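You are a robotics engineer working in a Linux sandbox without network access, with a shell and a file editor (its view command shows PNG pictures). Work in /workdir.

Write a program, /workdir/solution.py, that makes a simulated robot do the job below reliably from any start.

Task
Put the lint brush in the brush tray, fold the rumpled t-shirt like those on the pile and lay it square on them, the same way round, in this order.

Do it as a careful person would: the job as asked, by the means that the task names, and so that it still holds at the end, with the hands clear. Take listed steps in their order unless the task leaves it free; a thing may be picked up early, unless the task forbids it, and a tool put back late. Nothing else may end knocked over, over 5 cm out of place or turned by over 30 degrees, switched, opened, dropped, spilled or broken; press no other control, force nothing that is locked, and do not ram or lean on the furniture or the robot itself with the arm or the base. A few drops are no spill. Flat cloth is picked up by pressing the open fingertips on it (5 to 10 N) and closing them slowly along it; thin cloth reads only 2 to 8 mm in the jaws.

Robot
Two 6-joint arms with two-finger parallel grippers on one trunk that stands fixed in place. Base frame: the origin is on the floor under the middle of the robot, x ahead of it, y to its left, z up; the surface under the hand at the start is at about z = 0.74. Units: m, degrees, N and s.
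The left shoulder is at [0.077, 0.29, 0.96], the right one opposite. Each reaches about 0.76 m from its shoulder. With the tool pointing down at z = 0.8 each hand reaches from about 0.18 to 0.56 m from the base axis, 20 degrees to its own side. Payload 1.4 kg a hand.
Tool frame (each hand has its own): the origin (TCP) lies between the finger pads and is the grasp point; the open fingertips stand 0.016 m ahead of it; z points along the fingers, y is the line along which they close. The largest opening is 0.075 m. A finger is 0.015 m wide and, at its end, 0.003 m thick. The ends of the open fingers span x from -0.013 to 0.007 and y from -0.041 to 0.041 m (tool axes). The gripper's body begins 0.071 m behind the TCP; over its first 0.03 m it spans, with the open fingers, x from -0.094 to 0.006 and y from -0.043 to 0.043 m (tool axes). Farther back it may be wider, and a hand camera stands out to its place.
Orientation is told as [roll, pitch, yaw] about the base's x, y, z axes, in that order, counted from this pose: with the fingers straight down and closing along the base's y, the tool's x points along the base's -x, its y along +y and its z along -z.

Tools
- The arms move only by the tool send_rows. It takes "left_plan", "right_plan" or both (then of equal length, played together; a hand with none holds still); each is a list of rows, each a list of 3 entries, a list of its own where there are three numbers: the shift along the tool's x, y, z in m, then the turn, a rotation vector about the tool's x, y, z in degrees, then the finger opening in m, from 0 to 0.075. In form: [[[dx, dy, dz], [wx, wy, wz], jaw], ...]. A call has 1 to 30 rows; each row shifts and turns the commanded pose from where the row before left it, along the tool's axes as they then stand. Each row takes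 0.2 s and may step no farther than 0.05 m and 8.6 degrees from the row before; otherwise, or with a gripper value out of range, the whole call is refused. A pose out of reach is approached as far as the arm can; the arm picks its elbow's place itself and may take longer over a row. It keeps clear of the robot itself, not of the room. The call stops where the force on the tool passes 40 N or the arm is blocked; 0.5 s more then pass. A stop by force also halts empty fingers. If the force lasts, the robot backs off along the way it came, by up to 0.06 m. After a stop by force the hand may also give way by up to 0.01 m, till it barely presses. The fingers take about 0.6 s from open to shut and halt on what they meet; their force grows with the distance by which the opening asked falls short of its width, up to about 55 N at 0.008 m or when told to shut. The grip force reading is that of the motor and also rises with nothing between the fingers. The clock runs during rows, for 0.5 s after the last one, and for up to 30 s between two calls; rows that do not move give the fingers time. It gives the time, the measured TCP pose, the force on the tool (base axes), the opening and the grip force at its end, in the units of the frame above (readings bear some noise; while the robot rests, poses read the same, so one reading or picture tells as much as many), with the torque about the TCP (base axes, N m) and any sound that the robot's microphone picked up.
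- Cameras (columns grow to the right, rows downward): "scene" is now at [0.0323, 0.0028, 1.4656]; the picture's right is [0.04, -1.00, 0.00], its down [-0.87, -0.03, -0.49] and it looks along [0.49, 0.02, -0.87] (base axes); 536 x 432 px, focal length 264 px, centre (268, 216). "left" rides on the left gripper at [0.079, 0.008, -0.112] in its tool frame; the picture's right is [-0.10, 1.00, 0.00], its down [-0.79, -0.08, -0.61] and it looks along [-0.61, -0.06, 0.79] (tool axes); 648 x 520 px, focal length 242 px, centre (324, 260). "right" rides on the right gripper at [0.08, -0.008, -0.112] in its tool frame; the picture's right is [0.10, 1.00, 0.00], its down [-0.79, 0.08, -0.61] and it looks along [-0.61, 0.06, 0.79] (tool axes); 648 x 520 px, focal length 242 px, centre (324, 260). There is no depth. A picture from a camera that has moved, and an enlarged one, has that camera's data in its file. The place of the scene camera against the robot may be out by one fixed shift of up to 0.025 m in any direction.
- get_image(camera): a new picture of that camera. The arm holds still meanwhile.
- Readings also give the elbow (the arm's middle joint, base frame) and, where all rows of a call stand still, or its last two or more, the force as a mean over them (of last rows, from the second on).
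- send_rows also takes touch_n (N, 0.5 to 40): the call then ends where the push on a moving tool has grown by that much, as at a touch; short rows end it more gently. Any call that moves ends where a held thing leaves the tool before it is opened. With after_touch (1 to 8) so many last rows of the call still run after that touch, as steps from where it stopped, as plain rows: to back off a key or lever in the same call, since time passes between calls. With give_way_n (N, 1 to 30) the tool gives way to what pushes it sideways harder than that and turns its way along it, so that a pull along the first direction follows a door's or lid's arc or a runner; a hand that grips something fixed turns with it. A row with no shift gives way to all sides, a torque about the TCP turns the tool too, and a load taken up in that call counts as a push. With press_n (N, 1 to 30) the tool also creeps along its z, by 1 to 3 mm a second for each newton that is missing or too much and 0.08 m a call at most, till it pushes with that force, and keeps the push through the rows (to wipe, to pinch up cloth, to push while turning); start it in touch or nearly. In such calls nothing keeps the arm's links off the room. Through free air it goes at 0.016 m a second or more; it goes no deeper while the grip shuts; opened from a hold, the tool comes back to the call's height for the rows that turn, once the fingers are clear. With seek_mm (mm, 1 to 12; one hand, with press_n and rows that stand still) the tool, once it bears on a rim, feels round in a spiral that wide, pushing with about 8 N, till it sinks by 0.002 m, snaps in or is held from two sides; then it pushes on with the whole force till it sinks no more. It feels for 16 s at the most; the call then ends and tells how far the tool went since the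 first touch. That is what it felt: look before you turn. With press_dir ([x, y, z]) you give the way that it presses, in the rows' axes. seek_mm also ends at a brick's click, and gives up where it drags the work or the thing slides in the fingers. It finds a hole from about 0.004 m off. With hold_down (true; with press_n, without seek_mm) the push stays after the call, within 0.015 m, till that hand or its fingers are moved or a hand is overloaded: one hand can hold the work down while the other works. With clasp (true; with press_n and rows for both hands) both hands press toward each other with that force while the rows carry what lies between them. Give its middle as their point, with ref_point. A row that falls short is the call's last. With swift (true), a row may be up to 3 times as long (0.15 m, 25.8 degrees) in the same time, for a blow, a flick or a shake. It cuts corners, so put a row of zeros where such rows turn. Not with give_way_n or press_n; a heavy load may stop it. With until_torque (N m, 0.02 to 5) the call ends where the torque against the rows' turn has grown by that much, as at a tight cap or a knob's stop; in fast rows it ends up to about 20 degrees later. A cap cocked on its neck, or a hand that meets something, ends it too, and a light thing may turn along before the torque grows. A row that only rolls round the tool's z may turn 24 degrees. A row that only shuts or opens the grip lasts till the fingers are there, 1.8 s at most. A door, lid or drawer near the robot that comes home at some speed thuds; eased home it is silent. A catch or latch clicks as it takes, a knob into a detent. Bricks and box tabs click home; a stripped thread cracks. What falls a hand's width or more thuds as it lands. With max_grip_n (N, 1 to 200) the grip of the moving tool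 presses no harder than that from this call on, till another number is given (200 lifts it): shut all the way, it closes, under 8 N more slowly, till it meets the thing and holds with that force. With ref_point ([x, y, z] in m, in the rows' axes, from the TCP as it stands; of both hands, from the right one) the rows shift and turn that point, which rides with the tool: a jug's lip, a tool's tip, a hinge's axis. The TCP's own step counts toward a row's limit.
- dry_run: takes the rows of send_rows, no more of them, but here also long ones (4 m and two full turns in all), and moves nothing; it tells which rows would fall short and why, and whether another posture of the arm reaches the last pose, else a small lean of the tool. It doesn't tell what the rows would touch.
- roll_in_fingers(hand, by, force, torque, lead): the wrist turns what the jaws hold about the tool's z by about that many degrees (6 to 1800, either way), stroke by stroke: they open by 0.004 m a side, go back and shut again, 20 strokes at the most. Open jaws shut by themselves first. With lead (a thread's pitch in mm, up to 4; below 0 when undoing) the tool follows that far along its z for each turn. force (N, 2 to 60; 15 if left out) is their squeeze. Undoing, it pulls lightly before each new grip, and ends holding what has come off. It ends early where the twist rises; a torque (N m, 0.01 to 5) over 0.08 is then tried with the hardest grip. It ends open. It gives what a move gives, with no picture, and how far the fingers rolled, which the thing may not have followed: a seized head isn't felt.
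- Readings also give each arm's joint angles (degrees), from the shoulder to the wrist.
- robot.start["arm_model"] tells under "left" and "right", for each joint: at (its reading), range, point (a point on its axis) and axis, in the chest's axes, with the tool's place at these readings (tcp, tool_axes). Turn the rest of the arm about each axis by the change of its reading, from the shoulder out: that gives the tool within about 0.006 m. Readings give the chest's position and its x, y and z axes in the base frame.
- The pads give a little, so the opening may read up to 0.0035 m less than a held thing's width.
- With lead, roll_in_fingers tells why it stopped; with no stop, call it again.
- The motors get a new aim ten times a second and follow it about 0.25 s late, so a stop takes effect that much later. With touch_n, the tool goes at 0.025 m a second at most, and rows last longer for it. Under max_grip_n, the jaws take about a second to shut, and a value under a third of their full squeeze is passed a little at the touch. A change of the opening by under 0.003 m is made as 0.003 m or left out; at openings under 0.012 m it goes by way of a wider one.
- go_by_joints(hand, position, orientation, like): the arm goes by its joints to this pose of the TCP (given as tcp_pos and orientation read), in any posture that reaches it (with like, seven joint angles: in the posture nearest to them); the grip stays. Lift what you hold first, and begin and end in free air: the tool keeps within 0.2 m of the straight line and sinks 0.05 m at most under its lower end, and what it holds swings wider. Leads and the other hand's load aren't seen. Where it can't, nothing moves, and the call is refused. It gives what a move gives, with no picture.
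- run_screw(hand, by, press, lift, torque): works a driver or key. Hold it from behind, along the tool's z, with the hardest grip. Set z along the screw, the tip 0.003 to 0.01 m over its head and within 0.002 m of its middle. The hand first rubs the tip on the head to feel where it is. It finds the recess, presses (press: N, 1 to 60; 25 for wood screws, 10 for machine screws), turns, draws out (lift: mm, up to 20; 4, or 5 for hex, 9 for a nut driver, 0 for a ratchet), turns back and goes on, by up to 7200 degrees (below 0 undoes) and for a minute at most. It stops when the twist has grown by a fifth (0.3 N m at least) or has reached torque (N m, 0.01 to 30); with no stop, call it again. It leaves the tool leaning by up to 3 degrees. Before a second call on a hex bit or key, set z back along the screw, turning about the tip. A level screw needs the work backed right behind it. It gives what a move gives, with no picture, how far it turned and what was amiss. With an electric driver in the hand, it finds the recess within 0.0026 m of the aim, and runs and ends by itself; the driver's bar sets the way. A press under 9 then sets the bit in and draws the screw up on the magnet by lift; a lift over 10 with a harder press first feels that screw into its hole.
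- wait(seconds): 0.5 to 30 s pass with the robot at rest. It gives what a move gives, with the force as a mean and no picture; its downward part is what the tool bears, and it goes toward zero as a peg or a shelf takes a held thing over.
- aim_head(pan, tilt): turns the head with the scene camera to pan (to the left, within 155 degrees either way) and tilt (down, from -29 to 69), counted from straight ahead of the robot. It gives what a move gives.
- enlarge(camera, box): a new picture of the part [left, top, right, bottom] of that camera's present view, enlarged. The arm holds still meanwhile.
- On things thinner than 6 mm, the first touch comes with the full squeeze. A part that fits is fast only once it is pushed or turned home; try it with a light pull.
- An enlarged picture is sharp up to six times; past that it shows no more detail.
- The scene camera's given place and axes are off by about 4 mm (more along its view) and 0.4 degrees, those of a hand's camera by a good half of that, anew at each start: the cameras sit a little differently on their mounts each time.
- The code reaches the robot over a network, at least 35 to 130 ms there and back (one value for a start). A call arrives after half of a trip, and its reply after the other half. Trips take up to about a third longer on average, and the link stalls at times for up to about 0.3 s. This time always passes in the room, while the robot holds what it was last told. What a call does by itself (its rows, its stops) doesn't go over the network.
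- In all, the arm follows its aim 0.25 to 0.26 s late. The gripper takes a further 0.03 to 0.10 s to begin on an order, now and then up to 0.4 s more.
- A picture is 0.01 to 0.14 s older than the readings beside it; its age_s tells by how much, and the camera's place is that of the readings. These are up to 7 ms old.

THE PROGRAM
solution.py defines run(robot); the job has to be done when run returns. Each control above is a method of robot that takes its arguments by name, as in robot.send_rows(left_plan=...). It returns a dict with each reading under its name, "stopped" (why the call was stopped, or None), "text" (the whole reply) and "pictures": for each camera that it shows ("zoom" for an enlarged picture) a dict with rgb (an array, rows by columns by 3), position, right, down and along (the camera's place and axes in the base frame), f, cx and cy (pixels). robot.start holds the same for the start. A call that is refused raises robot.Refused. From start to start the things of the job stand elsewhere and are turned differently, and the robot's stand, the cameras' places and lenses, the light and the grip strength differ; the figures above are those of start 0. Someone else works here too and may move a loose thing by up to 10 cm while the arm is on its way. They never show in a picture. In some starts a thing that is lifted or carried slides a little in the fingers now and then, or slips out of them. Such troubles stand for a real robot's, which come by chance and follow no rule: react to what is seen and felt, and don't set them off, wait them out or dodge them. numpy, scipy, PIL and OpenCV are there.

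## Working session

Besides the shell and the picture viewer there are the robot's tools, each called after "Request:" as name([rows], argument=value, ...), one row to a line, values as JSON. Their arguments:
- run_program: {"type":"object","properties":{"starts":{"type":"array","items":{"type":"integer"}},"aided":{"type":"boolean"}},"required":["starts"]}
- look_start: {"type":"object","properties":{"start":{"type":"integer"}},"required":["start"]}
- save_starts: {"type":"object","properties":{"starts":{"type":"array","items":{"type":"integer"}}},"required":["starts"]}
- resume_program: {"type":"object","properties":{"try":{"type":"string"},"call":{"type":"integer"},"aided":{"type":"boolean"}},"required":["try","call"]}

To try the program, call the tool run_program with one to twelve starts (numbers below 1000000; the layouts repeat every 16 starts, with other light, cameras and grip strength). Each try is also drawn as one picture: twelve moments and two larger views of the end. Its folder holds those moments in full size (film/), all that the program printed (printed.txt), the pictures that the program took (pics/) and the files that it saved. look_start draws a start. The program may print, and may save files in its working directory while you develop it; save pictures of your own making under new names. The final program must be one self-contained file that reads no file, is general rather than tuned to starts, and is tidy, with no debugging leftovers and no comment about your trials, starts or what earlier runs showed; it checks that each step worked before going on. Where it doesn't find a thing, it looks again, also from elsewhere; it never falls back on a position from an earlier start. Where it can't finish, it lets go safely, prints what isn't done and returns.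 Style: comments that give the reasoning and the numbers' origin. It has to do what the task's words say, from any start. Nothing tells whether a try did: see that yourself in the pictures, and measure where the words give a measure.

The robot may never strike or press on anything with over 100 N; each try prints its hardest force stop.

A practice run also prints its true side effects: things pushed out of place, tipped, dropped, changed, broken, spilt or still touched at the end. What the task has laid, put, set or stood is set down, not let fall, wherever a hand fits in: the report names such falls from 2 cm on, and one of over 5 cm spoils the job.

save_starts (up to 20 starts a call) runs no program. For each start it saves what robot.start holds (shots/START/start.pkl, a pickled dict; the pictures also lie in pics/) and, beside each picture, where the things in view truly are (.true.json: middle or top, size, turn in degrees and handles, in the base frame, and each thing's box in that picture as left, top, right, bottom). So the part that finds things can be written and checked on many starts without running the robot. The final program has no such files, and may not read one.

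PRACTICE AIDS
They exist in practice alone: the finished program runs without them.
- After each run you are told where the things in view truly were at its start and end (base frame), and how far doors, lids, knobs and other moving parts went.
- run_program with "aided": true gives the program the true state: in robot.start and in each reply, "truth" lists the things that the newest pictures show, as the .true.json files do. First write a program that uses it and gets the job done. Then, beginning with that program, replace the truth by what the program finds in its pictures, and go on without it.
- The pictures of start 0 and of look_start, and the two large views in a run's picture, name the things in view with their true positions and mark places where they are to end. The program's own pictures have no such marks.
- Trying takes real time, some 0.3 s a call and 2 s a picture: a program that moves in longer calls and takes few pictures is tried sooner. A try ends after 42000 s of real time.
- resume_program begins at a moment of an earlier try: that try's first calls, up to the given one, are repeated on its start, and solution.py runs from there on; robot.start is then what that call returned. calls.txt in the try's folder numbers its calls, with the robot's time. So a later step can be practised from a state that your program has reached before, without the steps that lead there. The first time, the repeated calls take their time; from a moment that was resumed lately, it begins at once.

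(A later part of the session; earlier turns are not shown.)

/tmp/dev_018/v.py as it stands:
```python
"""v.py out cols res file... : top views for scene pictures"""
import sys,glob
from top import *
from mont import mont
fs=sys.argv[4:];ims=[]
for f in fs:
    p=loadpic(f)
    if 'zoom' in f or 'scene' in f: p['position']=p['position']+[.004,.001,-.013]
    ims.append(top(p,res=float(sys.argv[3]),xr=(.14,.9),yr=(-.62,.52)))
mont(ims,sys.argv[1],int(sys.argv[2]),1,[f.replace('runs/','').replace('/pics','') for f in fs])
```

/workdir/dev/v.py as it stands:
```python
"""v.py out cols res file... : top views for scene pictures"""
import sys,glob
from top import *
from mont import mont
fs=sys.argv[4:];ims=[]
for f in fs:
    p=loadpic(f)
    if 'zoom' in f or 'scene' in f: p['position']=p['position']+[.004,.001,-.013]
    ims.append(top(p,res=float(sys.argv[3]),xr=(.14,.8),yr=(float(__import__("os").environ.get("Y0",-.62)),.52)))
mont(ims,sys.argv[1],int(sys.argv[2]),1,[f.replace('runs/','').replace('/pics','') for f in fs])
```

```bash
cd /workdir; cat dev/cloth.py dev/planP.py
```

```text
from shape import *

LENGTH, BODY, WIDTH = 0.677, 0.5, 0.286
FLAP = (BODY - WIDTH) / 2


def take(body, plan, pile, grips, surface=TABLE, force=6):
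    """Each hand checks its spot with its own camera, then pinches."""
    todo, spots, openings = list(grips), {}, {}
    for attempt in range(3):
        over = {}
        for h in todo:
            R = body.level(h, np.maximum(grips[h].xy - grips[h].sweep + body.offset(), [0.228, -1]), grips[h], surface)
            xy, opening = grips[h].spot(body.offset(), R)
            over[h] = xy, R, opening
        if attempt:
            body.must({h: (at(xy, surface + 0.05), R, opening) for h, (xy, R, opening) in over.items()})
        else:
            body.hover(over, surface + 0.05)
        for h in todo:
            shift, wrong = sight(plan, body.glance(h, over[h][0], plan.z), pile, body.offset())
            body.robot.log('sight', h, grips[h].xy.round(3), shift.round(3), round(wrong, 3))
            if not attempt and wrong < 0.04 and over[h][1][2, 2] < -0.93:
                body.shifts.append(shift)
            if wrong > 0.08:
                shift = body.offset()
            if len(body.shifts) > 4:
                shift = body.offset() + np.clip(shift - body.offset(), -0.008, 0.008)
            grips[h].shift = shift
            spots[h], openings[h] = grips[h].spot(shift, over[h][1])
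        body.pinch({h: spots[h] for h in todo}, surface, force + 2 * attempt, openings, {h: grips[h].rest(spots[h]) for h in todo})
        for h in todo:
            grips[h].got = (body.touch[h][:2] - grips[h].shift - grips[h].edge) @ grips[h].inward
            body.robot.log('pinched', h, 'deep', round(grips[h].got, 4), 'of', round((grips[h].xy - grips[h].edge) @ grips[h].inward, 4), 'width', body.width(h))
        todo = [h for h in todo if not (grips[h].least if attempt < 2 else 0.001) < body.width(h) < 0.025]
        for h in todo:
            grips[h].deepen()
        if not todo:
            return {h: xy + grips[h].sweep for h, xy in spots.items()}
    raise Trouble("the fingers got no cloth")


class Line:
    """The shirt held along y between both hands, as on a clothes line."""

    def __init__(self, body, span, yaws, left=0.412):
        self.body, self.span, self.yaws, self.left = body, span, yaws, left

    def move(self, path, step=0.04, rest=0, **how):
        """path: x, z and how much shorter than the taut span the line is there."""
        ways = {h: [] for h in HANDS}
        for x, z, ease in path:
            pitch = np.clip(220 * (z - 0.95), 0, 75) - np.clip(200 * (0.34 - x), 0, 20)
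            for h, y in (("left", self.left), ("right", self.left - self.span + ease)):
                ways[h].append((np.array([x, y, z]), tilt(pitch, 0) @ attitude(self.yaws[h]), None))
        self.last = path[-1]
        self.body.must(ways, step=step, rest=rest, **how)

    def measured(self):
        return self.body.pose("left")[0][1] - self.body.pose("right")[0][1]

    def tighten(self, lag):
        """Draw the hands apart till the cloth holds them back by this much more than the joints' friction does."""
        free = self.span - self.measured()
        for _ in range(7):
            self.span += 0.02
            self.move([self.last], step=0.02, rest=1)
            held = self.span - self.measured() - free
            self.body.robot.log('span', round(self.span, 3), round(free, 3), round(held, 3))
            if held > lag - 0.004:
                break
        self.span += lag - held


def lay(body, line, lag=0.018, near=0.254, out=0.7, mid=0.63, top=1.32):
    line.move([(0.52, top - 0.05, 0.03), (0.52, top, 0)], rest=1)
    line.tighten(lag)
    body.robot.get_image(camera="scene")
    line.move([(0.5, top + 0.01, 0), (out, top - 0.02, 0), (mid, 1.13, 0.005), (near + 0.09, 0.85, lag), (near, 0.785, lag + 0.015), (near, 0.752, lag + 0.02)],
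              step=[0.02, 0.047, 0.047, 0.04, 0.03, 0.02])
    body.release({"left": 0.008 * Y, "right": -0.008 * Y})
    body.park()


def spread(body, pile, from_tip=0.19, inset=0.012, hem_in=0.06, band_yaw=125, **how):
    plan = body.look()
    plan = Plan(plan.pic, TABLE + 0.025, plan.area)
    mask = shirt_mask(plan, pile.mask)
    edge = outline(plan, mask)
    tip = edge[np.argmax(edge @ [0.6, 1])]
    shoulder = ends_of_line(plan, mask, tip - from_tip * Y, X)[1] - inset * X
    for attempt in range(3):
        spot = shoulder + body.offset() - 0.015 * attempt * X
        R = attitude(band_yaw)
        body.hover({"right": (spot, R, 0.055)}, TABLE + 0.06)
        body.glance("right", spot)
        body.pinch({"right": spot}, force=4)
        if 0.001 < body.width("right") < 0.025:
            break
    else:
        raise Trouble("the fingers got no cloth")
    body.must({"right": [(at(shoulder + [0.02, 0.0], 0.83), None, None), (np.array([0.6, -0.13, 0.87]), attitude(band_yaw * 0.8), None)]})
    plan = body.look()
    mask = shirt_mask(plan, pile.mask)
    edge = outline(plan, mask)
    corner = edge[np.argmax(edge @ [-1, 1])]
    hem = ends_of_line(plan, mask, corner - hem_in * Y, X)[0]
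    take(body, plan, pile, {"left": Grip(hem, X, 50, 0.008, 0.05, dip=3)})
    line = Line(body, 0.55, {"left": -20, "right": -75 if band_yaw < 60 else 10})
    body.must({"left": (np.array([0.38, 0.3, 0.95]), attitude(15), None), "right": (np.array([0.56, -0.14, 0.97]), attitude(line.yaws["right"]), None)})
    lay(body, line, **how)


def turn_over(body, pile, plan, right_yaw=15, line_yaws=(-20, 50), from_collar=0.092, from_corner=0.095, **how):
    mask = shirt_mask(plan, pile.mask)
    side = FarSide(plan, mask)
    if side.sharp > 0.009 and 0.13 < side.inward < 0.225:
        shoulder = side.top[np.argmin(np.abs(np.linalg.norm(side.top - side.collar, axis=1) - from_collar))]
    else:
        shoulder = side.shoulder(0.174 - from_collar)
    hem = ends_of_line(plan, mask, side.corner - from_corner * side.across, side.axis)[1]
    turned = bearing(side.across)
    body.robot.log('turn', 'area', round(mask.sum() * Plan.CELL ** 2, 4), side.collar, *np.round([side.sharp, side.inward, side.length, turned], 3), hem, shoulder)
    take(body, plan, pile, {"left": Grip(hem, -side.axis, min(turned, 0) - 14, 0.02, 0.054, dip=4, sweep=0.008, least=0.0027), "right": Grip(shoulder, side.axis, turned + right_yaw, 0.009, 0.046)})
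    line = Line(body, min(np.linalg.norm(hem - shoulder) - 0.053, 0.6), dict(zip(HANDS, line_yaws)), 0.406)
    line.move([(0.53, 0.93, 0.01)])
    lay(body, line, **how)


def strip_of(plan, mask):
    edge = outline(plan, mask)
    low, high = np.percentile(edge[:, 1], [1, 99])
    ys = np.linspace(low + 0.05, high - 0.04, 25)
    (near, a), (far, b) = side_line(plan, mask, ys, 0), side_line(plan, mask, ys, 1)
    axis = unit(a + b)
    return edge, (near, a), (far, b), axis, np.array([axis[1], -axis[0]])


class Lay:
    """Measures of the shirt as it was laid down: hem at the left, near side folded in."""

    def __init__(self, plan, pile):
        self.plan, mask = plan, shirt_mask(plan, pile.mask)
        self.side = side = FarSide(plan, mask)
        low, high = np.percentile(side.edge[:, 1], [1, 99])
        self.point, self.axis = side_line(plan, mask, np.linspace(low + 0.06, high - 0.05, 25), 0)
        self.across = np.array([self.axis[1], -self.axis[0]])
        collar = find_collar(side.edge, -self.axis)
        self.collar = collar and (collar[0] + collar[1]) / 2
        inner = ~grown(~mask, 0.012)
        self.face_up = find_print(plan, mask, TABLE) is not None
        light = np.log(plan.light)
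        creases = cv2.GaussianBlur(light, (0, 0), 1.5) - cv2.GaussianBlur(light, (0, 0), 5)
        back = ~grown(~mask, 0.025) & ((plan.xy - self.point) @ self.across > 0.15) & (plan.xy[..., 1] > 0.1)
        self.measures = dict(area=mask.sum() * Plan.CELL ** 2, skew=bearing(side.axis) - bearing(self.axis), wide=(side.corner - self.point) @ self.across,
                             collar=(self.collar - self.point) @ self.across if collar else 0, sleeve=(side.tip - side.point) @ side.across, rough=creases[back].std(), turned=bearing(self.axis) - 90, white=np.sum(inner & ~plan.blue))

    def neat(self):
        limits = dict(area=(0.24, 0.3), skew=(-3, 7), wide=(0.335, 0.405), collar=(0.122, 0.165), sleeve=(0.06, 0.14), rough=(0, 0.017))
        return all(low <= self.measures[name] <= high for name, (low, high) in limits.items())
from cloth import *


def fold_far(body, pile, lay, hem_width=0.26, grip_out=0.158, short=0.03, end_lean=28, rise=0.7):
    edge = lay.side.edge
    neck = (lay.collar - lay.point) @ lay.across
    # The fold runs from the shoulder, as far from the collar's middle as the near fold is, to the hem.
    point = lay.collar + (np.clip(neck + 0.136, 0.268, 0.284) - neck) * lay.across
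    axis = unit(lay.point + ((lay.side.corner - lay.point) @ lay.axis) * lay.axis + hem_width * lay.across - point)
    across = np.array([axis[1], -axis[0]])
    corner = edge[np.argmax(edge @ (across + axis))]
    top = walk(edge, int(np.argmax(edge @ (across - 0.5 * axis))), int(np.argmax(edge @ -axis)))
    top = top[np.linalg.norm(top - top[0], axis=1) > 0.025]
    sleeve = top[np.argmin(np.abs((top - point) @ across - grip_out))]
    body.robot.log('far', point.round(3), round(bearing(axis), 1), 'neck', round(neck, 3), 'corner', corner, sleeve)
    turned = min(bearing(lay.side.across), 3)
    grips = {"left": Grip(corner - 0.008 * across, heading(turned - 108), turned - 18, 0.008, 0.045),
             "right": Grip(sleeve, heading(turned + 120), turned + 30, 0.008, 0.044)}
    spots = take(body, lay.plan, pile, grips)
    beyond = {h: (g.xy - point) @ across - {"left": 0.0, "right": 0.027}[h] for h, g in grips.items()}

    def place(h, part, z, more=0.0):
        """part: 1 at the grip, 0 over the fold, -1 at the mirrored grip."""
        lean = np.interp(part, [-1, 1], [end_lean, 20])
        yaw = grips[h].yaw * np.clip(part, -0.4, 1)
        return at(spots[h] + ((part - 1) * beyond[h] - more) * across, TABLE + z), tilt(lean, 0) @ attitude(yaw), None

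    body.must({h: [place(h, 0.55, 0.02 + 0.6 * rise * b), place(h, 0, 0.015 + rise * b), place(h, -0.5, 0.02 + 0.5 * rise * b), place(h, -1, 0.04, -short)] for h, b in beyond.items()}, step=0.025)
    now = body.look()
    fold, direction = side_line(now, shirt_mask(now, pile.mask), np.linspace(0.0, 0.26, 20), 1)
    wide = {h: (fold + direction * ((g.xy - fold) @ axis) - point) @ across for h, g in grips.items()}
    body.robot.log('held', {h: round(w, 4) for h, w in wide.items()})
    more = {h: np.clip(2 * (w - {"left": 0.0, "right": 0.012}[h]), 0.0, 0.06) - short for h, w in wide.items()}
    body.must({h: [place(h, -1, 0.03, more[h] - 0.004), place(h, -1, 0.012, more[h])] for h in HANDS}, step=0.015)
    body.release({h: -0.015 * across for h in HANDS})
    body.park()


def corners_of(plan, mask, end):
    """A strip's near and far corners at one end (-1: right, 1: left), and its direction."""
    edge, near, far, axis, across = strip_of(plan, mask)
    return edge, axis, across, [ends_of_line(plan, mask, line[0] + inset * across, line[1])[end > 0] - inset * across for line, inset in ((near, 0.018), (far, -0.018))]


def pleat(body, pile, grip_y=0.25, hem_y=0.215):
    """Draw the hem into the right hand's reach; the slack goes into a loose pleat."""
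    plan = body.look()
    mask = shirt_mask(plan, pile.mask)
    edge, axis, across, shoulders = corners_of(plan, mask, -1)
    middle = np.mean(shoulders, axis=0)
    hem = ends_of_line(plan, mask, middle, axis)[1]
    body.robot.log('strip', round(bearing(axis), 1), shoulders, hem, [round(float(np.ptp(np.array(ends_of_line(plan, mask, middle + s * axis, across)) @ across)), 3) for s in np.arange(0.02, 0.66, 0.07)])
    sides = ends_of_line(plan, mask, middle + (grip_y - middle[1]) * axis, across)
    grips = {"left": Grip(sides[1], -across, bearing(across) - 90, 0.006, 0.044, dip=5), "right": Grip(sides[0], across, bearing(across) + 90, 0.006, 0.044, dip=5, lean=40)}
    spots = take(body, plan, pile, grips)
    draw = hem[1] - hem_y
    turns = {h: body.aim[h][1] for h in HANDS}
    body.must({h: [(at(spots[h] - part * draw * axis, z), turns[h], None) for part, z in ((0.2, 0.795), (0.7, 0.8), (1, 0.78), (1, 0.765))] for h in HANDS}, step=0.025)
    body.release({"left": -0.003 * across, "right": 0.003 * across})
    body.park()
    return middle, axis, (hem - middle) @ axis


class Pair:
    """Both hands on opposite side edges of the cloth, a fixed span apart."""

    def __init__(self, body, span):
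        self.body, self.span = body, span

    def move(self, stops, step, **how):
        """stops: middle, height, bearing from the left hand to the right one, and the two attitudes."""
        ways = {h: [(at(xy + side * self.span / 2 * heading(turn), z), attitudes[k], None) for xy, z, turn, *attitudes in stops]
                for k, (h, side) in enumerate((("left", -1), ("right", 1)))}
        self.body.must(ways, step=step, **how)


def fold_hem(body, pile, strip, below=0.06, beyond=0.018, apex=0.15, band=0.012, roll=1.0, taut=0.008):
    _, axis, length = strip
    across = np.array([axis[1], -axis[0]])
    turned = bearing(across)
    plan = body.look()
    mask = shirt_mask(plan, pile.mask)
    edge = outline(plan, mask)
    ends = [ends_of_line(plan, mask, strip[0] + side * 0.112 * across, axis)[0] for side in (-1, 1)]
    sides = ends_of_line(plan, mask, np.mean(ends, axis=0) + below * axis, across)
    body.robot.log('shoulders', strip[0], ends, sides)
    near, far = (edge[np.argmax(edge @ (axis + sign * 0.7 * across))] for sign in (-1, 1))
    along = unit(far - near)
    inward = np.array([along[1], -along[0]])
    body.robot.log('hem', near, far)
    grips = {"left": Grip(far + band * inward, -along, bearing(along) - 90, 0.006, 0.044, dip=5),
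             "right": Grip(near + band * inward, along, bearing(along) + 90, 0.006, 0.044, dip=5, lean=36)}
    spots = take(body, plan, pile, grips)
    body.robot.log('spots', spots, body.touch)
    pair = Pair(body, np.linalg.norm(body.touch["right"][:2] - body.touch["left"][:2]) + taut)
    base = np.mean(sides, axis=0) + body.offset() + (grips["right"].got - grips["left"].got) / 2 * across
    first = ((spots["left"] + spots["right"]) / 2 - base) @ axis
    land = band + 0.005 - beyond

    def go(stops, step):
        pair.move([(base + up * axis, TABLE + z, turned + 180, tilt(left[1], 180) @ attitude(-90 + roll * left[0]), tilt(right[2], 90) @ tilt(right[1], 0) @ attitude(90 - roll * right[0])) for up, z, left, right in stops], step)

    go([(first - 0.05, 0.075, (10, 10), (5, 8, 38)), (land + 0.27, 0.7 * apex + 0.02, (70, 15), (40, 22, 25)), (land + 0.21, apex, (130, 12), (100, 25, 10)), (land + apex - 0.02, apex, (150, 0), (135, 12, 0))], 0.03)
    body.look()
    go([(land + 0.05, 0.08, (148, 0), (150, 0, 0)), (land, 0.04, (146, 0), (158, 0, 0))], 0.025)
    goals = {h: body.aim[h][0] for h in HANDS}
    body.settle(goals, tries=2)
    body.look()
    body.play(body.tracks({h: [(body.aim[h][0] - 0.02 * UP, None, None)] for h in HANDS}, 0.013))
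    body.release({h: -0.012 * axis for h in HANDS})
    body.park()
    body.look((0.18, 0.6, -0.3, 0.2))
    return sides, axis, (length - below - beyond) / 2 - 0.012, below


def stack(body, pile, packet, size=0.0, deep=0.026):
    sides, axis, hang, below = packet
    plan = body.look()
    plan = Plan(plan.pic, TABLE + 0.01, plan.area)
    across = np.array([axis[1], -axis[0]])
    turned = bearing(across)
    # Where the hem's half overhangs the shoulders' half, the outer finger has to land outside that too.
    outer = ends_of_line(plan, shirt_mask(plan, pile.mask), np.mean(sides, axis=0), across)
    more = [np.clip(side * (o - s) @ across - 0.006, 0, 0.018) for side, o, s in zip((-1, 1), outer, sides)]
    body.robot.log('packet', round(turned, 1), sides, outer, more)
    grips = {"left": Grip(sides[0], heading(turned), turned - 90, deep, 0.056 + more[0], dip=7, sweep=deep - 0.012 + more[0] / 2, least=0.0034),
             "right": Grip(sides[1], heading(turned + 183), turned + 93, deep, 0.056 + more[1], dip=8, lean=24, sweep=deep - 0.012 + more[1] / 2, least=0.0034)}
    take(body, plan, pile, {"left": grips["left"]}, force=6)
    body.must({"left": (None, tilt(48, -100) @ attitude(-85), None)})
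    take(body, plan, pile, {"right": grips["right"]}, force=6)
    pair = Pair(body, (body.touch["right"] - body.touch["left"])[:2] @ across + 0.008)
    mid = (body.touch["left"] + body.touch["right"])[:2] / 2
    ahead = heading(wrap(pile.yaw, 180))
    left = np.array([-ahead[1], ahead[0]])
    last = bearing(ahead) - 90
    length = hang + below + 0.012
    end = pile.middle + body.offset() + (length / 2 - max(size - length, 0) * 1.5 - below - 0.012) * ahead + (grips["right"].got - grips["left"].got) / 2 * left
    start = end - (hang - 0.016) * ahead
    high = PILE_TOP + hang + 0.035
    body.robot.log('carry', pair.span, round(hang, 3), round(length, 3), start, end)

    def go(stops, step, **how):
        pair.move([(xy, z, turn, tilt(l[2], 0) @ tilt(l[1], -90) @ attitude(l[0]), tilt(r[2], 0) @ tilt(r[1], 90) @ attitude(r[0])) for xy, z, turn, l, r in stops], step, **how)

    go([(mid + 0.025 * axis, 0.85, turned, (-85, 55, 0), (90, 5, 0)), (mid + 0.08 * axis, 0.95, turned, (-85, 72, 0), (80, 0, 10)), (mid + 0.14 * axis, 1.04, turned - 10, (-85, 78, 0), (65, 0, 20))], 0.03)
    body.robot.get_image(camera="scene")
    go([(np.array([0.39, 0.03]), 1.05, -85, (-85, 75, 5), (-25, 55, 15)), (np.array([0.39, -0.02]), 1.06, -90, (-75, 75, 5), (-105, 60, 20))], 0.03)
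    body.robot.get_image(camera="scene")
    go([(np.array([0.37, -0.09]), high, -90, (-55, 75, 0), (-130, 50, 25)), (np.array([0.33, -0.27]), high, -90, (-40, 72, 0), (-140, 0, 30)), (start, high, last, (-35, 72, 0), (-155, -15, 25))], 0.03, rest=2)
    body.robot.get_image(camera="scene")
    go([(start, high - 0.035, last, (-35, 72, 0), (-155, -15, 25)), (start + 0.05 * ahead, high - 0.075, last, (-35, 70, 10), (-155, -5, 22)),
        (end - 0.05 * ahead, PILE_TOP + 0.11, last, (-30, 55, 25), (-150, 10, 18)),
        (end - 0.01 * ahead, PILE_TOP + 0.055, last, (-25, 52, 25), (-148, 15, 10)), (end, PILE_TOP + 0.025, last, (-20, 52, 25), (-145, 15, 5))], 0.025)
    body.robot.get_image(camera="scene")
    body.release({"left": 0.02 * left, "right": -0.02 * left}, opening=0.03)
    body.go({"left": (np.array([0.35, -0.08, 0.93]), attitude(-30), None), "right": (np.array([0.35, -0.52, 0.96]), attitude(-80), None)})
    body.park()


def tug(body, pile, sides):
    ahead = heading(wrap(pile.yaw, 180))
    left = np.array([-ahead[1], ahead[0]])
    plan = body.look((0.16, 0.62, -0.6, -0.2))
    middle, yaw, _ = find_print(plan, filled(blobs(plan.blue, 0.02)[0]), PILE_TOP + 0.026)
    up = heading(bearing(ahead) + wrap(yaw - pile.print[1], 180))
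    body.robot.log('print', (middle - pile.print[0]).round(3), round(wrap(yaw - pile.print[1], 180), 1))
    for side in sides:
        rise = 0.152 if side else 0.16
        spot = middle + (rise - 0.012) * up + side * np.array([-up[1], up[0]]) + body.offset()
        goal = pile.print[0] + (rise - 0.012 + 0.008) * ahead + side * left + body.offset()
        R = body.level("right", spot, Grip(spot, -up, bearing(up) - 90, dip=6), PILE_TOP)
        body.must({"right": [(at(spot, 0.9), R, 0.05), (at(spot, PILE_TOP + 0.06), R, 0.05)]})
        body.glance("right", spot)
        body.pinch({"right": spot}, PILE_TOP, 4)
        body.robot.log('tug', side, spot, goal, body.touch["right"], body.width("right"))
        R = attitude(bearing(ahead) - 90)
        body.must({"right": [(at((spot + goal) / 2, PILE_TOP + 0.055), R, None), (at(goal + 0.005 * ahead, PILE_TOP + 0.04), R, None), (at(goal + 0.005 * ahead, PILE_TOP + 0.016), R, None)]}, step=0.012)
        body.release({"right": 0.014 * ahead})
        body.robot.get_image(camera="scene")
    body.park(["right"])
```

```bash
cd /workdir; cat dev/planQ.py dev/dbg.py; cat runs/048_start0/solution.py; echo ------; cat runs/052_start4/solution.py; echo -----; cat solution.py
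```

```text
from planP import *


def near_corner(plan):
    """The hem's corner next to the robot, which the arms never hide."""
    points = plan.xy[opened(plan.blue, 0.004)]
    x, y = points[np.argmax(points @ [-1, 1])]
    return np.array([points[np.abs(points[:, 1] - y + 0.03) < 0.006, 0].min(), points[np.abs(points[:, 0] - x - 0.025) < 0.006, 1].max()])


def fold_collar(body, pile, fold_y=-0.228, size=0.36, below=0.02, deep=0.02):
    plan = body.look()
    mask = shirt_mask(plan, pile.mask)
    edge, axis, across, (near, far) = corners_of(plan, mask, -1)
    turned = bearing(across)
    middle = (near + far) / 2
    middle = middle + max(below, pile.edge[:, 1].max() + 0.04 - middle[1]) * axis
    sides = ends_of_line(plan, mask, middle, across)
    length, tips = (ends_of_line(plan, mask, middle, axis)[1] - middle) @ axis, middle @ axis - (edge @ axis).min()
    hem = np.mean(corners_of(plan, mask, 1)[3], axis=0)
    ends = ends_of_line(plan, mask, hem - 0.035 * axis, across)
    from_corner, wide = np.mean(ends, axis=0) + 0.035 * axis - near_corner(plan), np.linalg.norm(ends[1] - ends[0])
    body.robot.log('strip', round(turned, 1), near, far, sides, 'length', round(length, 3), 'tips', round(tips, 3))
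    grips = {"left": Grip(sides[0], heading(turned + 25), turned - 65, deep, 0.054, dip=4, sweep=deep - 0.011, least=0.002),
             "right": Grip(sides[1], heading(turned + 155), turned + 65, deep, 0.054, dip=7, sweep=deep - 0.011, least=0.002)}
    take(body, plan, pile, {"left": grips["left"]})
    body.must({"left": (None, tilt(48, -105) @ attitude(-65), None)})
    take(body, plan, pile, {"right": grips["right"]})
    pair = Pair(body, (body.touch["right"] - body.touch["left"])[:2] @ across + 0.016)
    base = (body.touch["left"] + body.touch["right"])[:2] / 2

    def go(stops, step, **how):
        turn = bearing(axis) - 90
        pair.move([(base + (y - base[1]) * axis, TABLE + z, turn, attitude(turn + left[0], *left[1:]), attitude(turn + right[0], right[1], right[2])) for y, z, left, right in stops], step, **how)

    upper = size - tips - 0.012
    hem_y = fold_y + length + tips - size - 0.018
    high, poses = 0.42, ((-46, 64, -66), (48, 50, 46))
    go([(fold_y + 0.02, 0.12, (-60, 50, -95), (60, 10, 20)), (fold_y + 0.012, high, *poses)], 0.035)
    for attempt in range(3):
        body.settle({h: at(body.pose(h)[0], TABLE + high) for h in HANDS}, tries=1)
        seen = near_corner(body.look()) + from_corner
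        body.robot.log('top', round(high, 3), 'hem', round(hem_y, 3), seen, wide)
        if seen[1] - hem_y < 0.012 or attempt == 2:
            break
        high = min(high + 0.7 * (seen[1] - hem_y), 0.52)
        go([(fold_y + 0.012, high, *poses)], 0.02)
    fold_y += seen[1] - hem_y + body.offset()[1]
    base = base + (fold_y - base[1]) * axis
    axis = unit(seen + body.offset() + (grips["left"].got - grips["right"].got) / 2 * across - base)
    end = fold_y + upper - 0.005
    go([(fold_y, upper + 0.06, *poses), (fold_y + 0.005, upper + 0.015, *poses), (fold_y + 0.5 * upper, 0.04 + 0.55 * upper, (-40, 30, -45), (40, 28, 40))], 0.03)
    body.look()
    go([(end - 0.045, 0.095, (-35, 15, -45), (35, 15, 40))], 0.025)
    body.look()
    go([(end - 0.015, 0.06, (45, 20, -100), (25, 20, 40)), (end, 0.04, (62, 15, -100), (-58, 20, 50))], 0.02)
    body.settle({h: body.aim[h][0] for h in HANDS}, tries=2)
    body.look()
    body.play(body.tracks({h: [(body.aim[h][0] - 0.02 * UP, None, None)] for h in HANDS}, 0.013))
    body.release({"left": 0.016 * heading(turned + 145), "right": 0.016 * heading(turned + 35)})
    body.park()
    body.look((0.18, 0.6, -0.3, 0.2))
    return seen, wide, axis


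def stack(body, pile, hem, wide, axis, beyond=0.038):
    plan = body.look()
    plan = Plan(plan.pic, TABLE + 0.012, plan.area)
    mask = shirt_mask(plan, pile.mask)
    edge = outline(plan, mask)
    across = np.array([axis[1], -axis[0]])
    turned = bearing(across)
    sides = ends_of_line(plan, mask, hem - beyond * axis, across)
    up = (edge - sides[0]) @ axis
    hang, band = -np.percentile(up, 8), up.max()
    body.robot.log('packet', round(turned, 1), sides, 'hang', round(hang, 3), 'band', round(band, 3), 'wide', np.ptp(edge @ across).round(3))
    deep = [np.clip(abs((side - hem) @ across) - wide / 2 + 0.02, 0.026, 0.05) for side in sides]
    grips = {"left": Grip(sides[0], heading(-20), 70, deep[0], deep[0] + 0.029, dip=15, lean=32, sweep=deep[0] / 2 + 0.006, least=0.0034),
             "right": Grip(sides[1], heading(172), 82, deep[1], deep[1] + 0.029, dip=18, lean=30, sweep=deep[1] / 2 + 0.006, least=0.0034)}
    take(body, plan, pile, grips, force=6)
    pair = Pair(body, (body.touch["right"] - body.touch["left"])[:2] @ across + 0.008)
    mid = (body.touch["left"] + body.touch["right"])[:2] / 2
    ahead = heading(wrap(pile.yaw, 180))
    left = np.array([-ahead[1], ahead[0]])
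    last = bearing(ahead) - 90
    end = pile.middle + body.offset() + (hang - band) / 2 * ahead + (grips["right"].got - grips["left"].got) / 2 * left
    start = end - (hang - 0.016) * ahead
    high = PILE_TOP + hang + 0.04
    body.robot.log('carry', pair.span, start, end)

    def go(stops, step, **how):
        pair.move([(xy, z, turn, attitude(*l), attitude(*r)) for xy, z, turn, l, r in stops], step, **how)

    go([(mid - 0.025 * axis, 0.85, turned, (62, 0, 0), (90, 40, 90)), (mid - 0.08 * axis + 0.02 * across, 0.95, turned - 5, (35, 20, 0), (85, 50, 90))], 0.03)
    body.look()
    body.glance('left', mid), body.glance('right', mid)
    go([(mid - 0.14 * axis + 0.02 * across, 1.05, turned - 25, (0, 50, -45), (65, 55, 80))], 0.03)
    body.robot.get_image(camera="scene")
    go([(np.array([0.37, -0.14]), high, -85, (-40, 72, -80), (20, 55, 55)), (np.array([0.33, -0.27]), high, -90, (-40, 72, -90), (0, 35, 0)), (start, high, last, (-35, 72, -90), (-10, 30, -30))], 0.03, rest=2)
    body.robot.get_image(camera="scene")
    go([(start, high - 0.04, last, (-35, 72, -90), (-10, 30, -30)), (start + 0.05 * ahead, high - 0.08, last, (-30, 70, -85), (-5, 30, -10)),
        (end - 0.05 * ahead, PILE_TOP + 0.11, last, (-43, 59, -74), (5, 35, 20)),
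        (end - 0.01 * ahead, PILE_TOP + 0.055, last, (-37, 58, -72), (10, 35, 35)), (end, PILE_TOP + 0.025, last, (-32, 58, -72), (10, 30, 50))], 0.025)
    body.robot.get_image(camera="scene")
    body.release({"left": 0.02 * left, "right": -0.02 * left}, opening=0.03)
    body.go({"left": (np.array([0.35, -0.08, 0.93]), attitude(-30), None), "right": (np.array([0.35, -0.52, 0.96]), attitude(-30), None)})
    body.park()
import sys,time,pickle,json,numpy as np
class Spy:
    """logs every call to log.txt"""
    def __init__(s,robot):
        s._r=robot;s.Refused=robot.Refused;s.start=dict(robot.start);s.n=0;s.t0=time.time();s.truth=robot.start.get('truth')
        s.f=open('log.txt','w',buffering=1)
        if 'arm_model' not in s.start: s.start['arm_model']=pickle.load(open('/workdir/shots/0/start.pkl','rb'))['arm_model']
        s.body=None
    def log(s,*a): print(*a,file=s.f)
    def shirt(s):
        for t in s.truth or []:
            if t['name']=='cleanroom t-shirt': return t
    def __getattr__(s,name):
        fn=getattr(s._r,name)
        def call(**kw):
            r=fn(**kw);s.n+=1
            if r.get('truth'): s.truth=r['truth']
            o={k:(len(v) if 'plan' in k else v) for k,v in kw.items()}
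            s.log(f'#{s.n} {name} {o} t={r.get("clock")} real={time.time()-s.t0:.0f}',*(['STOP',r['stopped']] if r.get('stopped') else []),*[f'!!{k}: {v}' for k,v in r.items() if 'reach' in k or 'sound' in k or 'short' in k])
            if name=='send_rows':
                for h in('left','right'):
                    if h+'_plan' in kw: s.log('     ',h[0],r[h+'_tcp_pos'],r[h+'_orientation'],'F',r[h+'_wrist_force'],'w',r[h+'_width'],'g',r[h+'_gripper_force'])
            if name in('enlarge','get_image') and kw['camera']=='scene' and r.get('truth') and s.shirt():
                t=s.shirt();s.log('      shirt',t.get('own_corners'),'neck',t.get('neck'),'open',t.get('lies_open'),'top',t.get('top_z'),{k:v for k,v in t.items() if k not in('own_corners','neck','lies_open','top_z','corners','box','name','centre')})
            if name=='enlarge' and r.get('truth'): s.log('      things',[(t['name'][:10],t.get('centre') or t.get('top'),t.get('yaw'),t.get('tilt'),t.get('size')) for t in r['truth'] if t['name']!='cleanroom t-shirt'])
            return r
        return call
def which(robot):
    import os
    return int(os.getcwd().split('start')[-1].split('_')[0])
def state(body,tag):
    pickle.dump(dict(aim=body.aim,jaw=body.jaw,view=body.view,shifts=body.shifts,pile=getattr(body,"pile",None),n=body.robot.n),open(f'state_{tag}.pkl','wb'));body.robot.log('== state',tag,'after call',body.robot.n)
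def restore(body,path):
    d=pickle.load(open(path,'rb'));body.aim=d['aim'];body.jaw=d['jaw'];body.view=d["view"];body.shifts=d.get("shifts",[np.array([0,.003])]*3);body.pile=d["pile"]
import sys;sys.path.insert(0,'/workdir/dev')
from planP import *
import dbg,traceback
def run(robot):
    robot=dbg.Spy(robot);b=Body(robot);k=dbg.which(robot)%6
    below,size,tugs=[(.055,.362,[0]),(.055,.362,[.105,-.105]),(.07,.362,[.105,-.105]),(.07,0,[]),(.085,0,[]),(.10,0,[])][k]
    try:
        b.face_table();b.park();stow_brush(b);pile=b.pile=Pile(b.look());dbg.state(b,'brush')
        spread(b,pile)
        for n in range(5):
            dbg.state(b,f'down{n}');plan=b.look();lay=Lay(plan,pile);robot.log('lay',lay.face_up,lay.neat(),{k:round(float(v),3) for k,v in lay.measures.items()})
            if n and n%2==0 and not lay.face_up and (lay.neat() or n==4): break
            turn_over(b,pile,plan)
        fold_far(b,pile,lay);dbg.state(b,'strip')
        s=pleat(b,pile);robot.log('S',s);dbg.state(b,'pleat')
        s=fold_hem(b,pile,s,below);robot.log('S',s);dbg.state(b,'packet')
        stack(b,pile,s,size);dbg.state(b,'laid')
        tug(b,pile,tugs);dbg.state(b,'done')
    except Exception as e: print(repr(e),traceback.format_exc().split('\n')[-6:-3]);b.give_up_hold()
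    b.look();b.look((.16,.62,-.6,-.2))
------
import sys;sys.path.insert(0,'/workdir/dev')
from planQ import *
import dbg,traceback
def run(robot):
    robot=dbg.Spy(robot);b=Body(robot);dbg.restore(b,'/workdir/runs/048_start4/state_strip.pkl');pile=b.pile
    try:
        s=fold_collar(b,pile);robot.log('S',s);dbg.state(b,'packet')
        stack(b,pile,*s);dbg.state(b,'done')
    except Exception as e: print(repr(e),traceback.format_exc().split('\n')[-6:-3]);b.give_up_hold()
    b.look();b.look((.16,.62,-.6,-.2))
-----
import sys;sys.path.insert(0,'/workdir/dev')
from planQ import *
import dbg,traceback
def run(robot):
    robot=dbg.Spy(robot);b=Body(robot);dbg.restore(b,'/workdir/runs/052_start4/state_packet.pkl');pile=b.pile
    play,ps=b.play,b.press_shut;on=[False,False]
    def play2(t,**k):
        if on[0] and 'press_n' in k:
            still={h:[(*b.aim[h],b.jaw[h])]*(10 if on[1] else 4) for h in t}
            play(still,**k,**(dict(give_way_n=2) if on[1] else {}))
            for h in t: robot.get_image(camera=h)
        r=play(t,**k)
        if on[0]:
            for h in t: robot.get_image(camera=h)
        return r
    def ps2(*a,**k):
        on[0]=True;ps(*a,lift=.055,**k);on[0]=False
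    b.play,b.press_shut=play2,ps2
    for y,dip,force,give in((.025,9,6,False),(-.07,9,14,False),(-.15,9,12,True)):
      try:
        plan=b.look();plan=Plan(plan.pic,TABLE+.012,plan.area);s=ends_of_line(plan,shirt_mask(plan,pile.mask),y*Y,X);on[1]=give
        g={"left":Grip(s[0],heading(-20),70,.045,.074,dip=dip+3,lean=32,sweep=.028),"right":Grip(s[1],heading(175),85,.04,.069,dip=dip,lean=24,sweep=.026)}
        if y<0: del g['left']
        take(b,plan,pile,g,force=force);robot.get_image(camera='scene')
        b.go({h:(at(b.touch[h],TABLE+.015),None,None) for h in g});b.release({h:-.025*g[h].inward for h in g});b.park()
      except Exception as e: print(repr(e),traceback.format_exc().split('\n')[-6:-3]);b.give_up_hold()
    b.look()
```

```bash
cd /workdir; cat dev/c.py dev/fin.py dev/st.py dev/lg.sh; cat /tmp/v.py; cat /tmp/simQ.py; ls runs | tail -12; ls runs/053_start4/pics | head -60; head -30 runs/053_start4/log.txt | cut -c1-260
```

```text
"""c.py run height idx:l,t,r,b ... : brightened crops of a run's pictures (idx counts all its pictures)"""
import sys,glob,cv2,numpy as np
fs=sorted(glob.glob(f'/workdir/runs/{sys.argv[1]}/pics/*.png'));H=int(sys.argv[2]);rows=[[]]
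for a in sys.argv[3:]:
    if a=='/': rows.append([]);continue
    k,_,b=a.partition(':');b=[float(v) for v in b.split(',')] if b else [0,0,1,1]
    i=cv2.imread(fs[int(k)]);h,w=i.shape[:2];i=i[int(b[1]*h):int(b[3]*h),int(b[0]*w):int(b[2]*w)];s=H/i.shape[0]
    i=np.clip(255*(cv2.resize(i,None,fx=s,fy=s,interpolation=cv2.INTER_CUBIC if s>1 else cv2.INTER_AREA)/255.)**.75,0,255).astype(np.uint8)
    cv2.putText(i,fs[int(k)].split('/')[-1][:-4],(3,14),0,.45,(0,255,255),1);rows[-1].append(i)
rows=[np.hstack(r) for r in rows];W=max(r.shape[1] for r in rows)
cv2.imwrite('/workdir/view/a.png',np.vstack([np.pad(r,((0,0),(0,W-r.shape[1]),(0,0))) for r in rows]))
"""fin.py cols res run_start... : top view of the last zoom with the true outline of the top pile shirt (yellow) and +-2.5 cm (thin)"""
import sys,glob,re,pickle
from top import *
from mont import mont
from shape import *
cols,res=int(sys.argv[1]),float(sys.argv[2]);ims=[];lab=[]
for pat in sys.argv[3:]:
  pat,_,k=pat.partition(':')
  for d in sorted(glob.glob('/workdir/runs/'+pat),key=lambda d:(d.split('_start')[0],int(d.split('start')[-1]))):
    z=sorted(glob.glob(d+'/pics/*zoom.png'),key=lambda f:int(f.split('/')[-1].split('_')[0]));p=loadpic(z[int(k or -1)]);p['position']=p['position']+np.array([.004,.001,-.013])
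    st=sorted(glob.glob(d+'/state_*.pkl'));pile=pickle.load(open(st[0],'rb'))['pile'] if st else None
    area=(.13,.62,-.6,-.19);Plan.CELL=res;pl=Plan(p,.792,area);im=np.clip(255*(pl.rgb[...,::-1]/255.)**.75,0,255).astype(np.uint8).copy()
    if pile is not None:
        a,b=heading(pile.yaw),heading(pile.yaw+90)
        for m,c in((0,(0,255,255)),(.025,(0,0,255)),(-.025,(0,0,255))):
            q=np.array([pl.cell(pile.middle+s*(pile.length/2+m)*a+t*(pile.width/2+m)*b)[::-1] for s,t in((1,1),(1,-1),(-1,-1),(-1,1))])
            cv2.polylines(im,[np.round(q).astype(np.int32)],True,c,1)
    ims.append(im);lab.append(d.split('/')[-1])
mont(ims,'/workdir/view/a.png',cols,1,lab)
"""st.py out cols res run tags [starts]: top view of the first zoom picture after each named state"""
import sys,glob,re,os
from top import *
from mont import mont
out,cols,res,run,tags=sys.argv[1:6];starts=sys.argv[6:];ims=[];lab=[]
for d in sorted(glob.glob(f'runs/{run}_start*'),key=lambda d:int(d.split('start')[-1])):
    s=d.split('start')[-1]
    if starts and s not in starts: continue
    txt=open(d+'/log.txt').read();z=sorted(glob.glob(d+'/pics/*zoom.png'))
    for tag in tags.split(','):
        m=re.search(r'== state '+tag+r'\b',txt)
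        k=len(re.findall(r'#\d+ enlarge',txt[:m.start()])) if m else 999
        if k>=len(z):
            continue
        p=loadpic(z[k]);p['position']=p['position']+[.004,.001,-.013]
        yr=(-.6,-.1) if tag=='done' else (float(os.environ.get('Y0',-.3)),.5)
        ims.append(top(p,z=.79 if tag=='done' else .745,res=float(res),xr=(.15,float(os.environ.get('X1',.76))),yr=yr));lab.append(f'{s} {tag}')
mont(ims,out,int(cols),1,lab)
#!/bin/bash
grep -v "^#\|^      [lr] \|^      things\|^sight" /workdir/runs/$1/log.txt | sed -n "/${2:-.}/,\$p" | sed 's/ open.*top/ top/; s/^ *shirt//; s/, /,/g; s/{}//; s/array//g; s/np.float64//g' | sed -E 's/(\.[0-9]{3})[0-9]+/\1/g' | uniq | cut -c1-200
import sys,glob;sys.path.insert(0,'/workdir/dev')
from top import *
from mont import mont
ims=[];lab=[]
for a in sys.argv[3:]:
    run,ks=a.split(':');z=sorted(glob.glob(f'/workdir/runs/{run}/pics/*zoom.png'))
    for k in ks.split(','):
        p=loadpic(z[int(k)]);p['position']=p['position']+[.004,.001,-.013]
        ims.append(top(p,z=.745,res=float(sys.argv[2]),xr=(.17,.65),yr=(-.3,.46)));lab.append(run[:3]+' '+z[int(k)][-12:-9])
mont(ims,'/workdir/view/a.png',int(sys.argv[1]),1,lab)
import sys;sys.path.insert(0,'/workdir/dev')
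from sim import *
from planQ import *
import planQ
STRIP=[(.228,.435),(.485,.435),(.505,-.22),(.45,-.245),(.44,-.23),(.37,-.22),(.3,-.23),(.288,-.245),(.228,-.22)]
PACK=[(.228,.11),(.29,.13),(.44,.13),(.5,.11),(.5,-.225),(.228,-.225)]
seq=[.435,.11,.075]
planQ.near_corner=lambda *a:np.array([.228,seq.pop(0)])
if len(sys.argv)>1:
    import fake,clear
    mv=Pair.move
    def move(s,stops,step,**k):
        for st in stops:
            mv(s,[st],step if not isinstance(step,list) else .03,**k)
            print(np.round(st[0],3),round(st[1],3),*[(h[0],np.round(q[1]).tolist(),round(float(q[0]),3),b.aim[h][1][:,0].round(1).tolist()) for h in HANDS for q in [b.reach[h].solve(b.aim[h][0]-TIP*b.aim[h][1][:,2],b.aim[h][1])]])
    Pair.move=move
s=stage("collar",fold_collar,STRIP);stage("stack",lambda b,p:stack(b,p,*s),PACK);print(f.now['clock'])
047_start5
048_start0
048_start1
048_start2
048_start3
048_start4
048_start5
049_start4
050_start4
051_start4
052_start4
053_start4
205_zoom.json
205_zoom.png
212_zoom.json
212_zoom.png
214_right.json
214_right.png
220_right.json
220_right.png
223_right.json
223_right.png
225_right.json
225_right.png
227_right.json
227_right.png
229_right.json
229_right.png
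231_right.json
231_right.png
232_scene.json
232_scene.png
236_zoom.json
236_zoom.png
238_right.json
238_right.png
245_right.json
245_right.png
247_right.json
247_right.png
249_right.json
249_right.png
251_right.json
251_right.png
253_right.json
253_right.png
255_right.json
255_right.png
257_right.json
257_right.png
258_scene.json
258_scene.png
262_zoom.json
262_zoom.png
#1 enlarge {'camera': 'scene', 'box': [95, 133, 479, 321]} t=None real=1
      shirt [[0.352, 0.058, 0.745], [0.402, 0.065, 0.749], [0.392, -0.043, 0.745], [0.324, 0.034, 0.749]] neck [0.358, 0.134, 0.742] open 0.3 top 0.793 {}
      things [('lint brush', [0.739, -0.35, 0.756], -102.0, 0, [0.185, 0.048, 0.025]), ('brush tray', [0.735, -0.345, 0.744], -103.0, None, [0.25, 0.1]), ('folded cle', [0.367, -0.396, 0.769], -89.0, 0, [0.286, 0.372, 0.02]), ('folded cle', [0.385, -0.403, 0.7
#2 send_rows {'left_plan': 25, 'right_plan': 25} t=292.8 real=5 !!left hand out of reach, approached as far as the arm can: row 25 (row 25: the arm would meet the robot's body; short by 0.007 m and 0.0 degrees)
      l [0.2251, 0.0333, 0.8275] [-14.8, 31.6, 61.8] F [2.7, 1.5, 2.2] w 0.075 g 0.0
      r [0.4979, 0.0201, 0.8139] [9.8, -31.6, 79.6] F [-11.4, -6.7, 0.7] w 0.069 g 0.1
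#3 send_rows {'left_plan': 1, 'right_plan': 1} t=294.3 real=6
      l [0.2227, 0.0347, 0.8252] [-14.2, 31.6, 62.2] F [-1.3, 1.1, 0.7] w 0.045 g 0.0
      r [0.4984, 0.0201, 0.8136] [9.9, -31.6, 79.6] F [1.6, 1.4, 0.3] w 0.045 g 0.1
#4 send_rows {'left_plan': 3, 'right_plan': 3} t=295.5 real=7
      l [0.2652, 0.0361, 0.9118] [-12.9, 30.7, 63.4] F [-1.6, 0.2, -2.6] w 0.045 g 0.1
      r [0.4945, 0.0206, 0.915] [-3.2, -41.3, 87.4] F [1.4, 1.7, 0.4] w 0.045 g 0.1
#5 send_rows {'left_plan': 13} t=298.7 real=9
      l [0.1946, 0.3306, 1.02] [0.9, -14.9, 0.4] F [1.6, -2.9, 3.0] w 0.075 g 0.1
#6 send_rows {'right_plan': 20} t=303.2 real=12
      r [0.181, -0.4808, 1.0014] [-0.8, -9.9, -49.8] F [3.4, -2.7, 1.9] w 0.075 g 0.1
#7 enlarge {'camera': 'scene', 'box': [95, 133, 479, 321]} t=None real=13
      shirt [[0.352, 0.058, 0.745], [0.402, 0.065, 0.749], [0.392, -0.043, 0.745], [0.324, 0.034, 0.749]] neck [0.358, 0.134, 0.742] open 0.3 top 0.793 {}
      things [('lint brush', [0.739, -0.35, 0.756], -102.0, 0, [0.185, 0.048, 0.025]), ('brush tray', [0.735, -0.345, 0.744], -103.0, None, [0.25, 0.1]), ('folded cle', [0.367, -0.396, 0.769], -89.0, 0, [0.286, 0.372, 0.02]), ('folded cle', [0.385, -0.403, 0.7
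#8 send_rows {'right_plan': 26} t=309.1 real=16
      r [0.504, -0.0734, 0.8045] [10.0, -23.3, 81.1] F [1.0, -0.3, 0.0] w 0.069 g 0.0
#9 get_image {'camera': 'right'} t=None real=17
sight right [ 0.478 -0.067] [-0.004 -0.001] 0.015
#10 send_rows {'right_plan': 1} t=309.9 real=20
      r [0.5061, -0.0804, 0.7857] [9.6, -23.5, 81.4] F [5.1, 3.6, 1.1] w 0.069 g 0.1
#11 send_rows {'right_plan': 1} t=310.8 real=29
      r [0.5024, -0.0882, 0.7757] [10.5, -23.0, 80.8] F [3.8, 0.9, 0.1] w 0.069 g 0.2
#12 send_rows {'right_plan': 1} t=311.6 real=40
      r [0.5042, -0.0877, 0.7797] [10.2, -23.2, 80.9] F [-6.6, -1.3, -0.3] w 0.069 g 0.1
#13 send_rows {'right_plan': 2} t=312.5 real=51
```

View /workdir/start0/pics/000_scene.png

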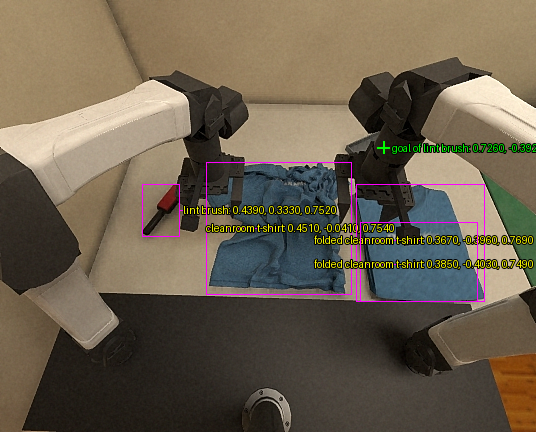

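```bash
cd /workdir; python3 dev/c.py 053_start4 230 3:.25,.35,.75,.9 4:.25,.35,.75,.9 6:.25,.35,.75,.9 8:.25,.35,.75,.9 9:.3,.25,.75,.75 / 12:.25,.35,.75,.9 13:.25,.35,.75,.9 15:.25,.35,.75,.9 18:.25,.35,.75,.9 19:.3,.25,.75,.75; cp view/a.png view/b.png; ls runs/052_start4 runs/052_start4/film; ls runs/052_start4/pics/*.png | wc -l
```

```text
runs/052_start4:
calls.txt
film
film.png
log.txt
pics
printed.txt
solution.py
state_done.pkl
state_packet.pkl

runs/052_start4/film:
00_197s.png
01_209s.png
02_222s.png
03_236s.png
04_249s.png
05_263s.png
06_283s.png
07_298s.png
08_309s.png
09_314s.png
10_318s.png
11_326s.png
22
```

View /workdir/view/b.png

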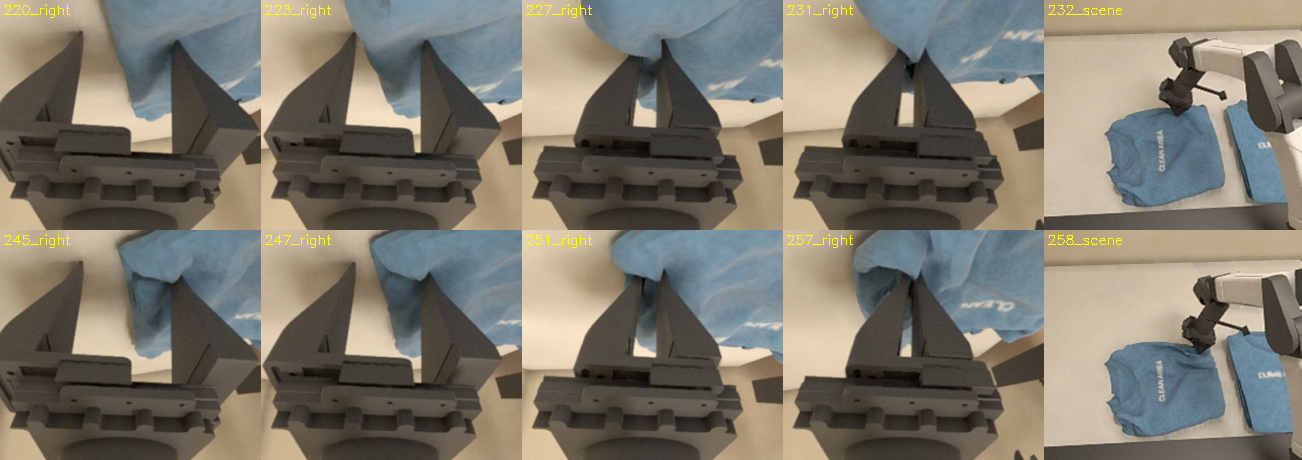

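```bash
cd /workdir; ls runs/052_start4/pics/*.png | xargs -n1 basename | tr '\n' ' '; python3 dev/c.py 052_start4 300 0 8 9 10 / 11 17:.2,.2,.95,.8 19:.45,.25,1,.8 20:.45,.25,1,.8 21; dev/lg.sh 052_start4
```

```text
140_zoom.png 142_left.png 155_right.png 167_right.png 176_right.png 187_zoom.png 191_zoom.png 193_zoom.png 195_zoom.png 199_zoom.png 204_zoom.png 205_zoom.png 207_left.png 208_right.png 220_zoom.png 221_left.png 222_right.png 224_scene.png 226_scene.png 228_scene.png 232_zoom.png 233_zoom.png  [[0.327,0.409,0.747],[0.372,0.416,0.753],[0.453,-0.132,0.755],[0.428,-0.133,0.745]] neck [0.398,-0.233,0.742] top 0.778 
strip 3.5 [ 0.252 -0.241] [ 0.542 -0.209] (([ 0.251,-0.214]),([ 0.526 ,-0.197])) length 0.637 tips 0.051
pinched left deep 0.025 of 0.02 width 0.005
pinched right deep 0.025 of 0.02 width 0.0
pinched right deep 0.034 of 0.027 width 0.001
pinched right deep 0.043 of 0.034 width 0.002
 [[0.351,0.102,0.747],[0.398,0.106,0.754],[0.375,-0.127,0.993],[0.411,-0.18,1.08]] neck [0.386,-0.271,1.115] top 1.177 
top 0.42 hem 0.082 [0.371 0.122] 0.245
 [[0.351,0.059,0.747],[0.399,0.065,0.754],[0.382,-0.132,1.017],[0.35,-0.173,1.046]] neck [0.387,-0.273,1.15] top 1.207 
top 0.448 hem 0.082 [0.371 0.076] 0.245
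 [[0.352,0.058,0.747],[0.401,0.062,0.754],[0.391,-0.047,0.764],[0.326,-0.019,0.83]] neck [0.366,-0.135,0.899] top 0.987 
 [[0.352,0.058,0.747],[0.4,0.064,0.749],[0.392,-0.043,0.745],[0.325,0.029,0.749]] neck [0.361,-0.03,0.792] top 0.878 
 [[0.352,0.058,0.745],[0.401,0.064,0.749],[0.392,-0.044,0.745],[0.324,0.031,0.749]] neck [0.366,0.076,0.785] top 0.812 
 [[0.352,0.058,0.745],[0.402,0.065,0.749],[0.392,-0.043,0.745],[0.324,0.034,0.749]] neck [0.358,0.134,0.742] top 0.793 
S (([0.371,0.076]),(0.245),([-0.043, 0.999]))
== state packet after call 59
 [[0.352,0.058,0.745],[0.402,0.065,0.749],[0.392,-0.043,0.745],[0.324,0.034,0.749]] neck [0.358,0.134,0.742] top 0.793 
packet 2.5 (([0.197,0.030]),([0.504,0.044])) hang 0.255 band 0.113 wide 0.33
pinched left deep 0.055 of 0.05 width 0.009
pinched right deep 0.043 of 0.028 width 0.004
carry 0.223 [ 0.191 -0.403 ] [ 0.430 -0.401]
 [[0.373,-0.016,0.951],[0.422,-0.024,0.931],[0.412,-0.057,0.851],[0.339,-0.023,0.941]] neck [0.383,0.045,0.941] top 1.028 
 [[0.378,-0.073,1.057],[0.427,-0.095,1.037],[0.417,-0.123,0.946],[0.345,-0.069,1.046]] neck [0.402,-0.014,1.042] top 1.113 
 [[0.217,-0.367,1.071],[0.214,-0.432,1.065],[0.186,-0.441,0.966],[0.209,-0.339,1.071]] neck [0.272,-0.362,1.056] top 1.109 
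 [[0.443,-0.376,0.821],[0.441,-0.438,0.807],[0.334,-0.449,0.784],[0.429,-0.348,0.833]] neck [0.492,-0.363,0.808] top 0.875 
== state done after call 85
 [[0.443,-0.381,0.798],[0.444,-0.434,0.794],[0.334,-0.449,0.784],[0.445,-0.352,0.809]] neck [0.493,-0.357,0.781] top 0.834 
```

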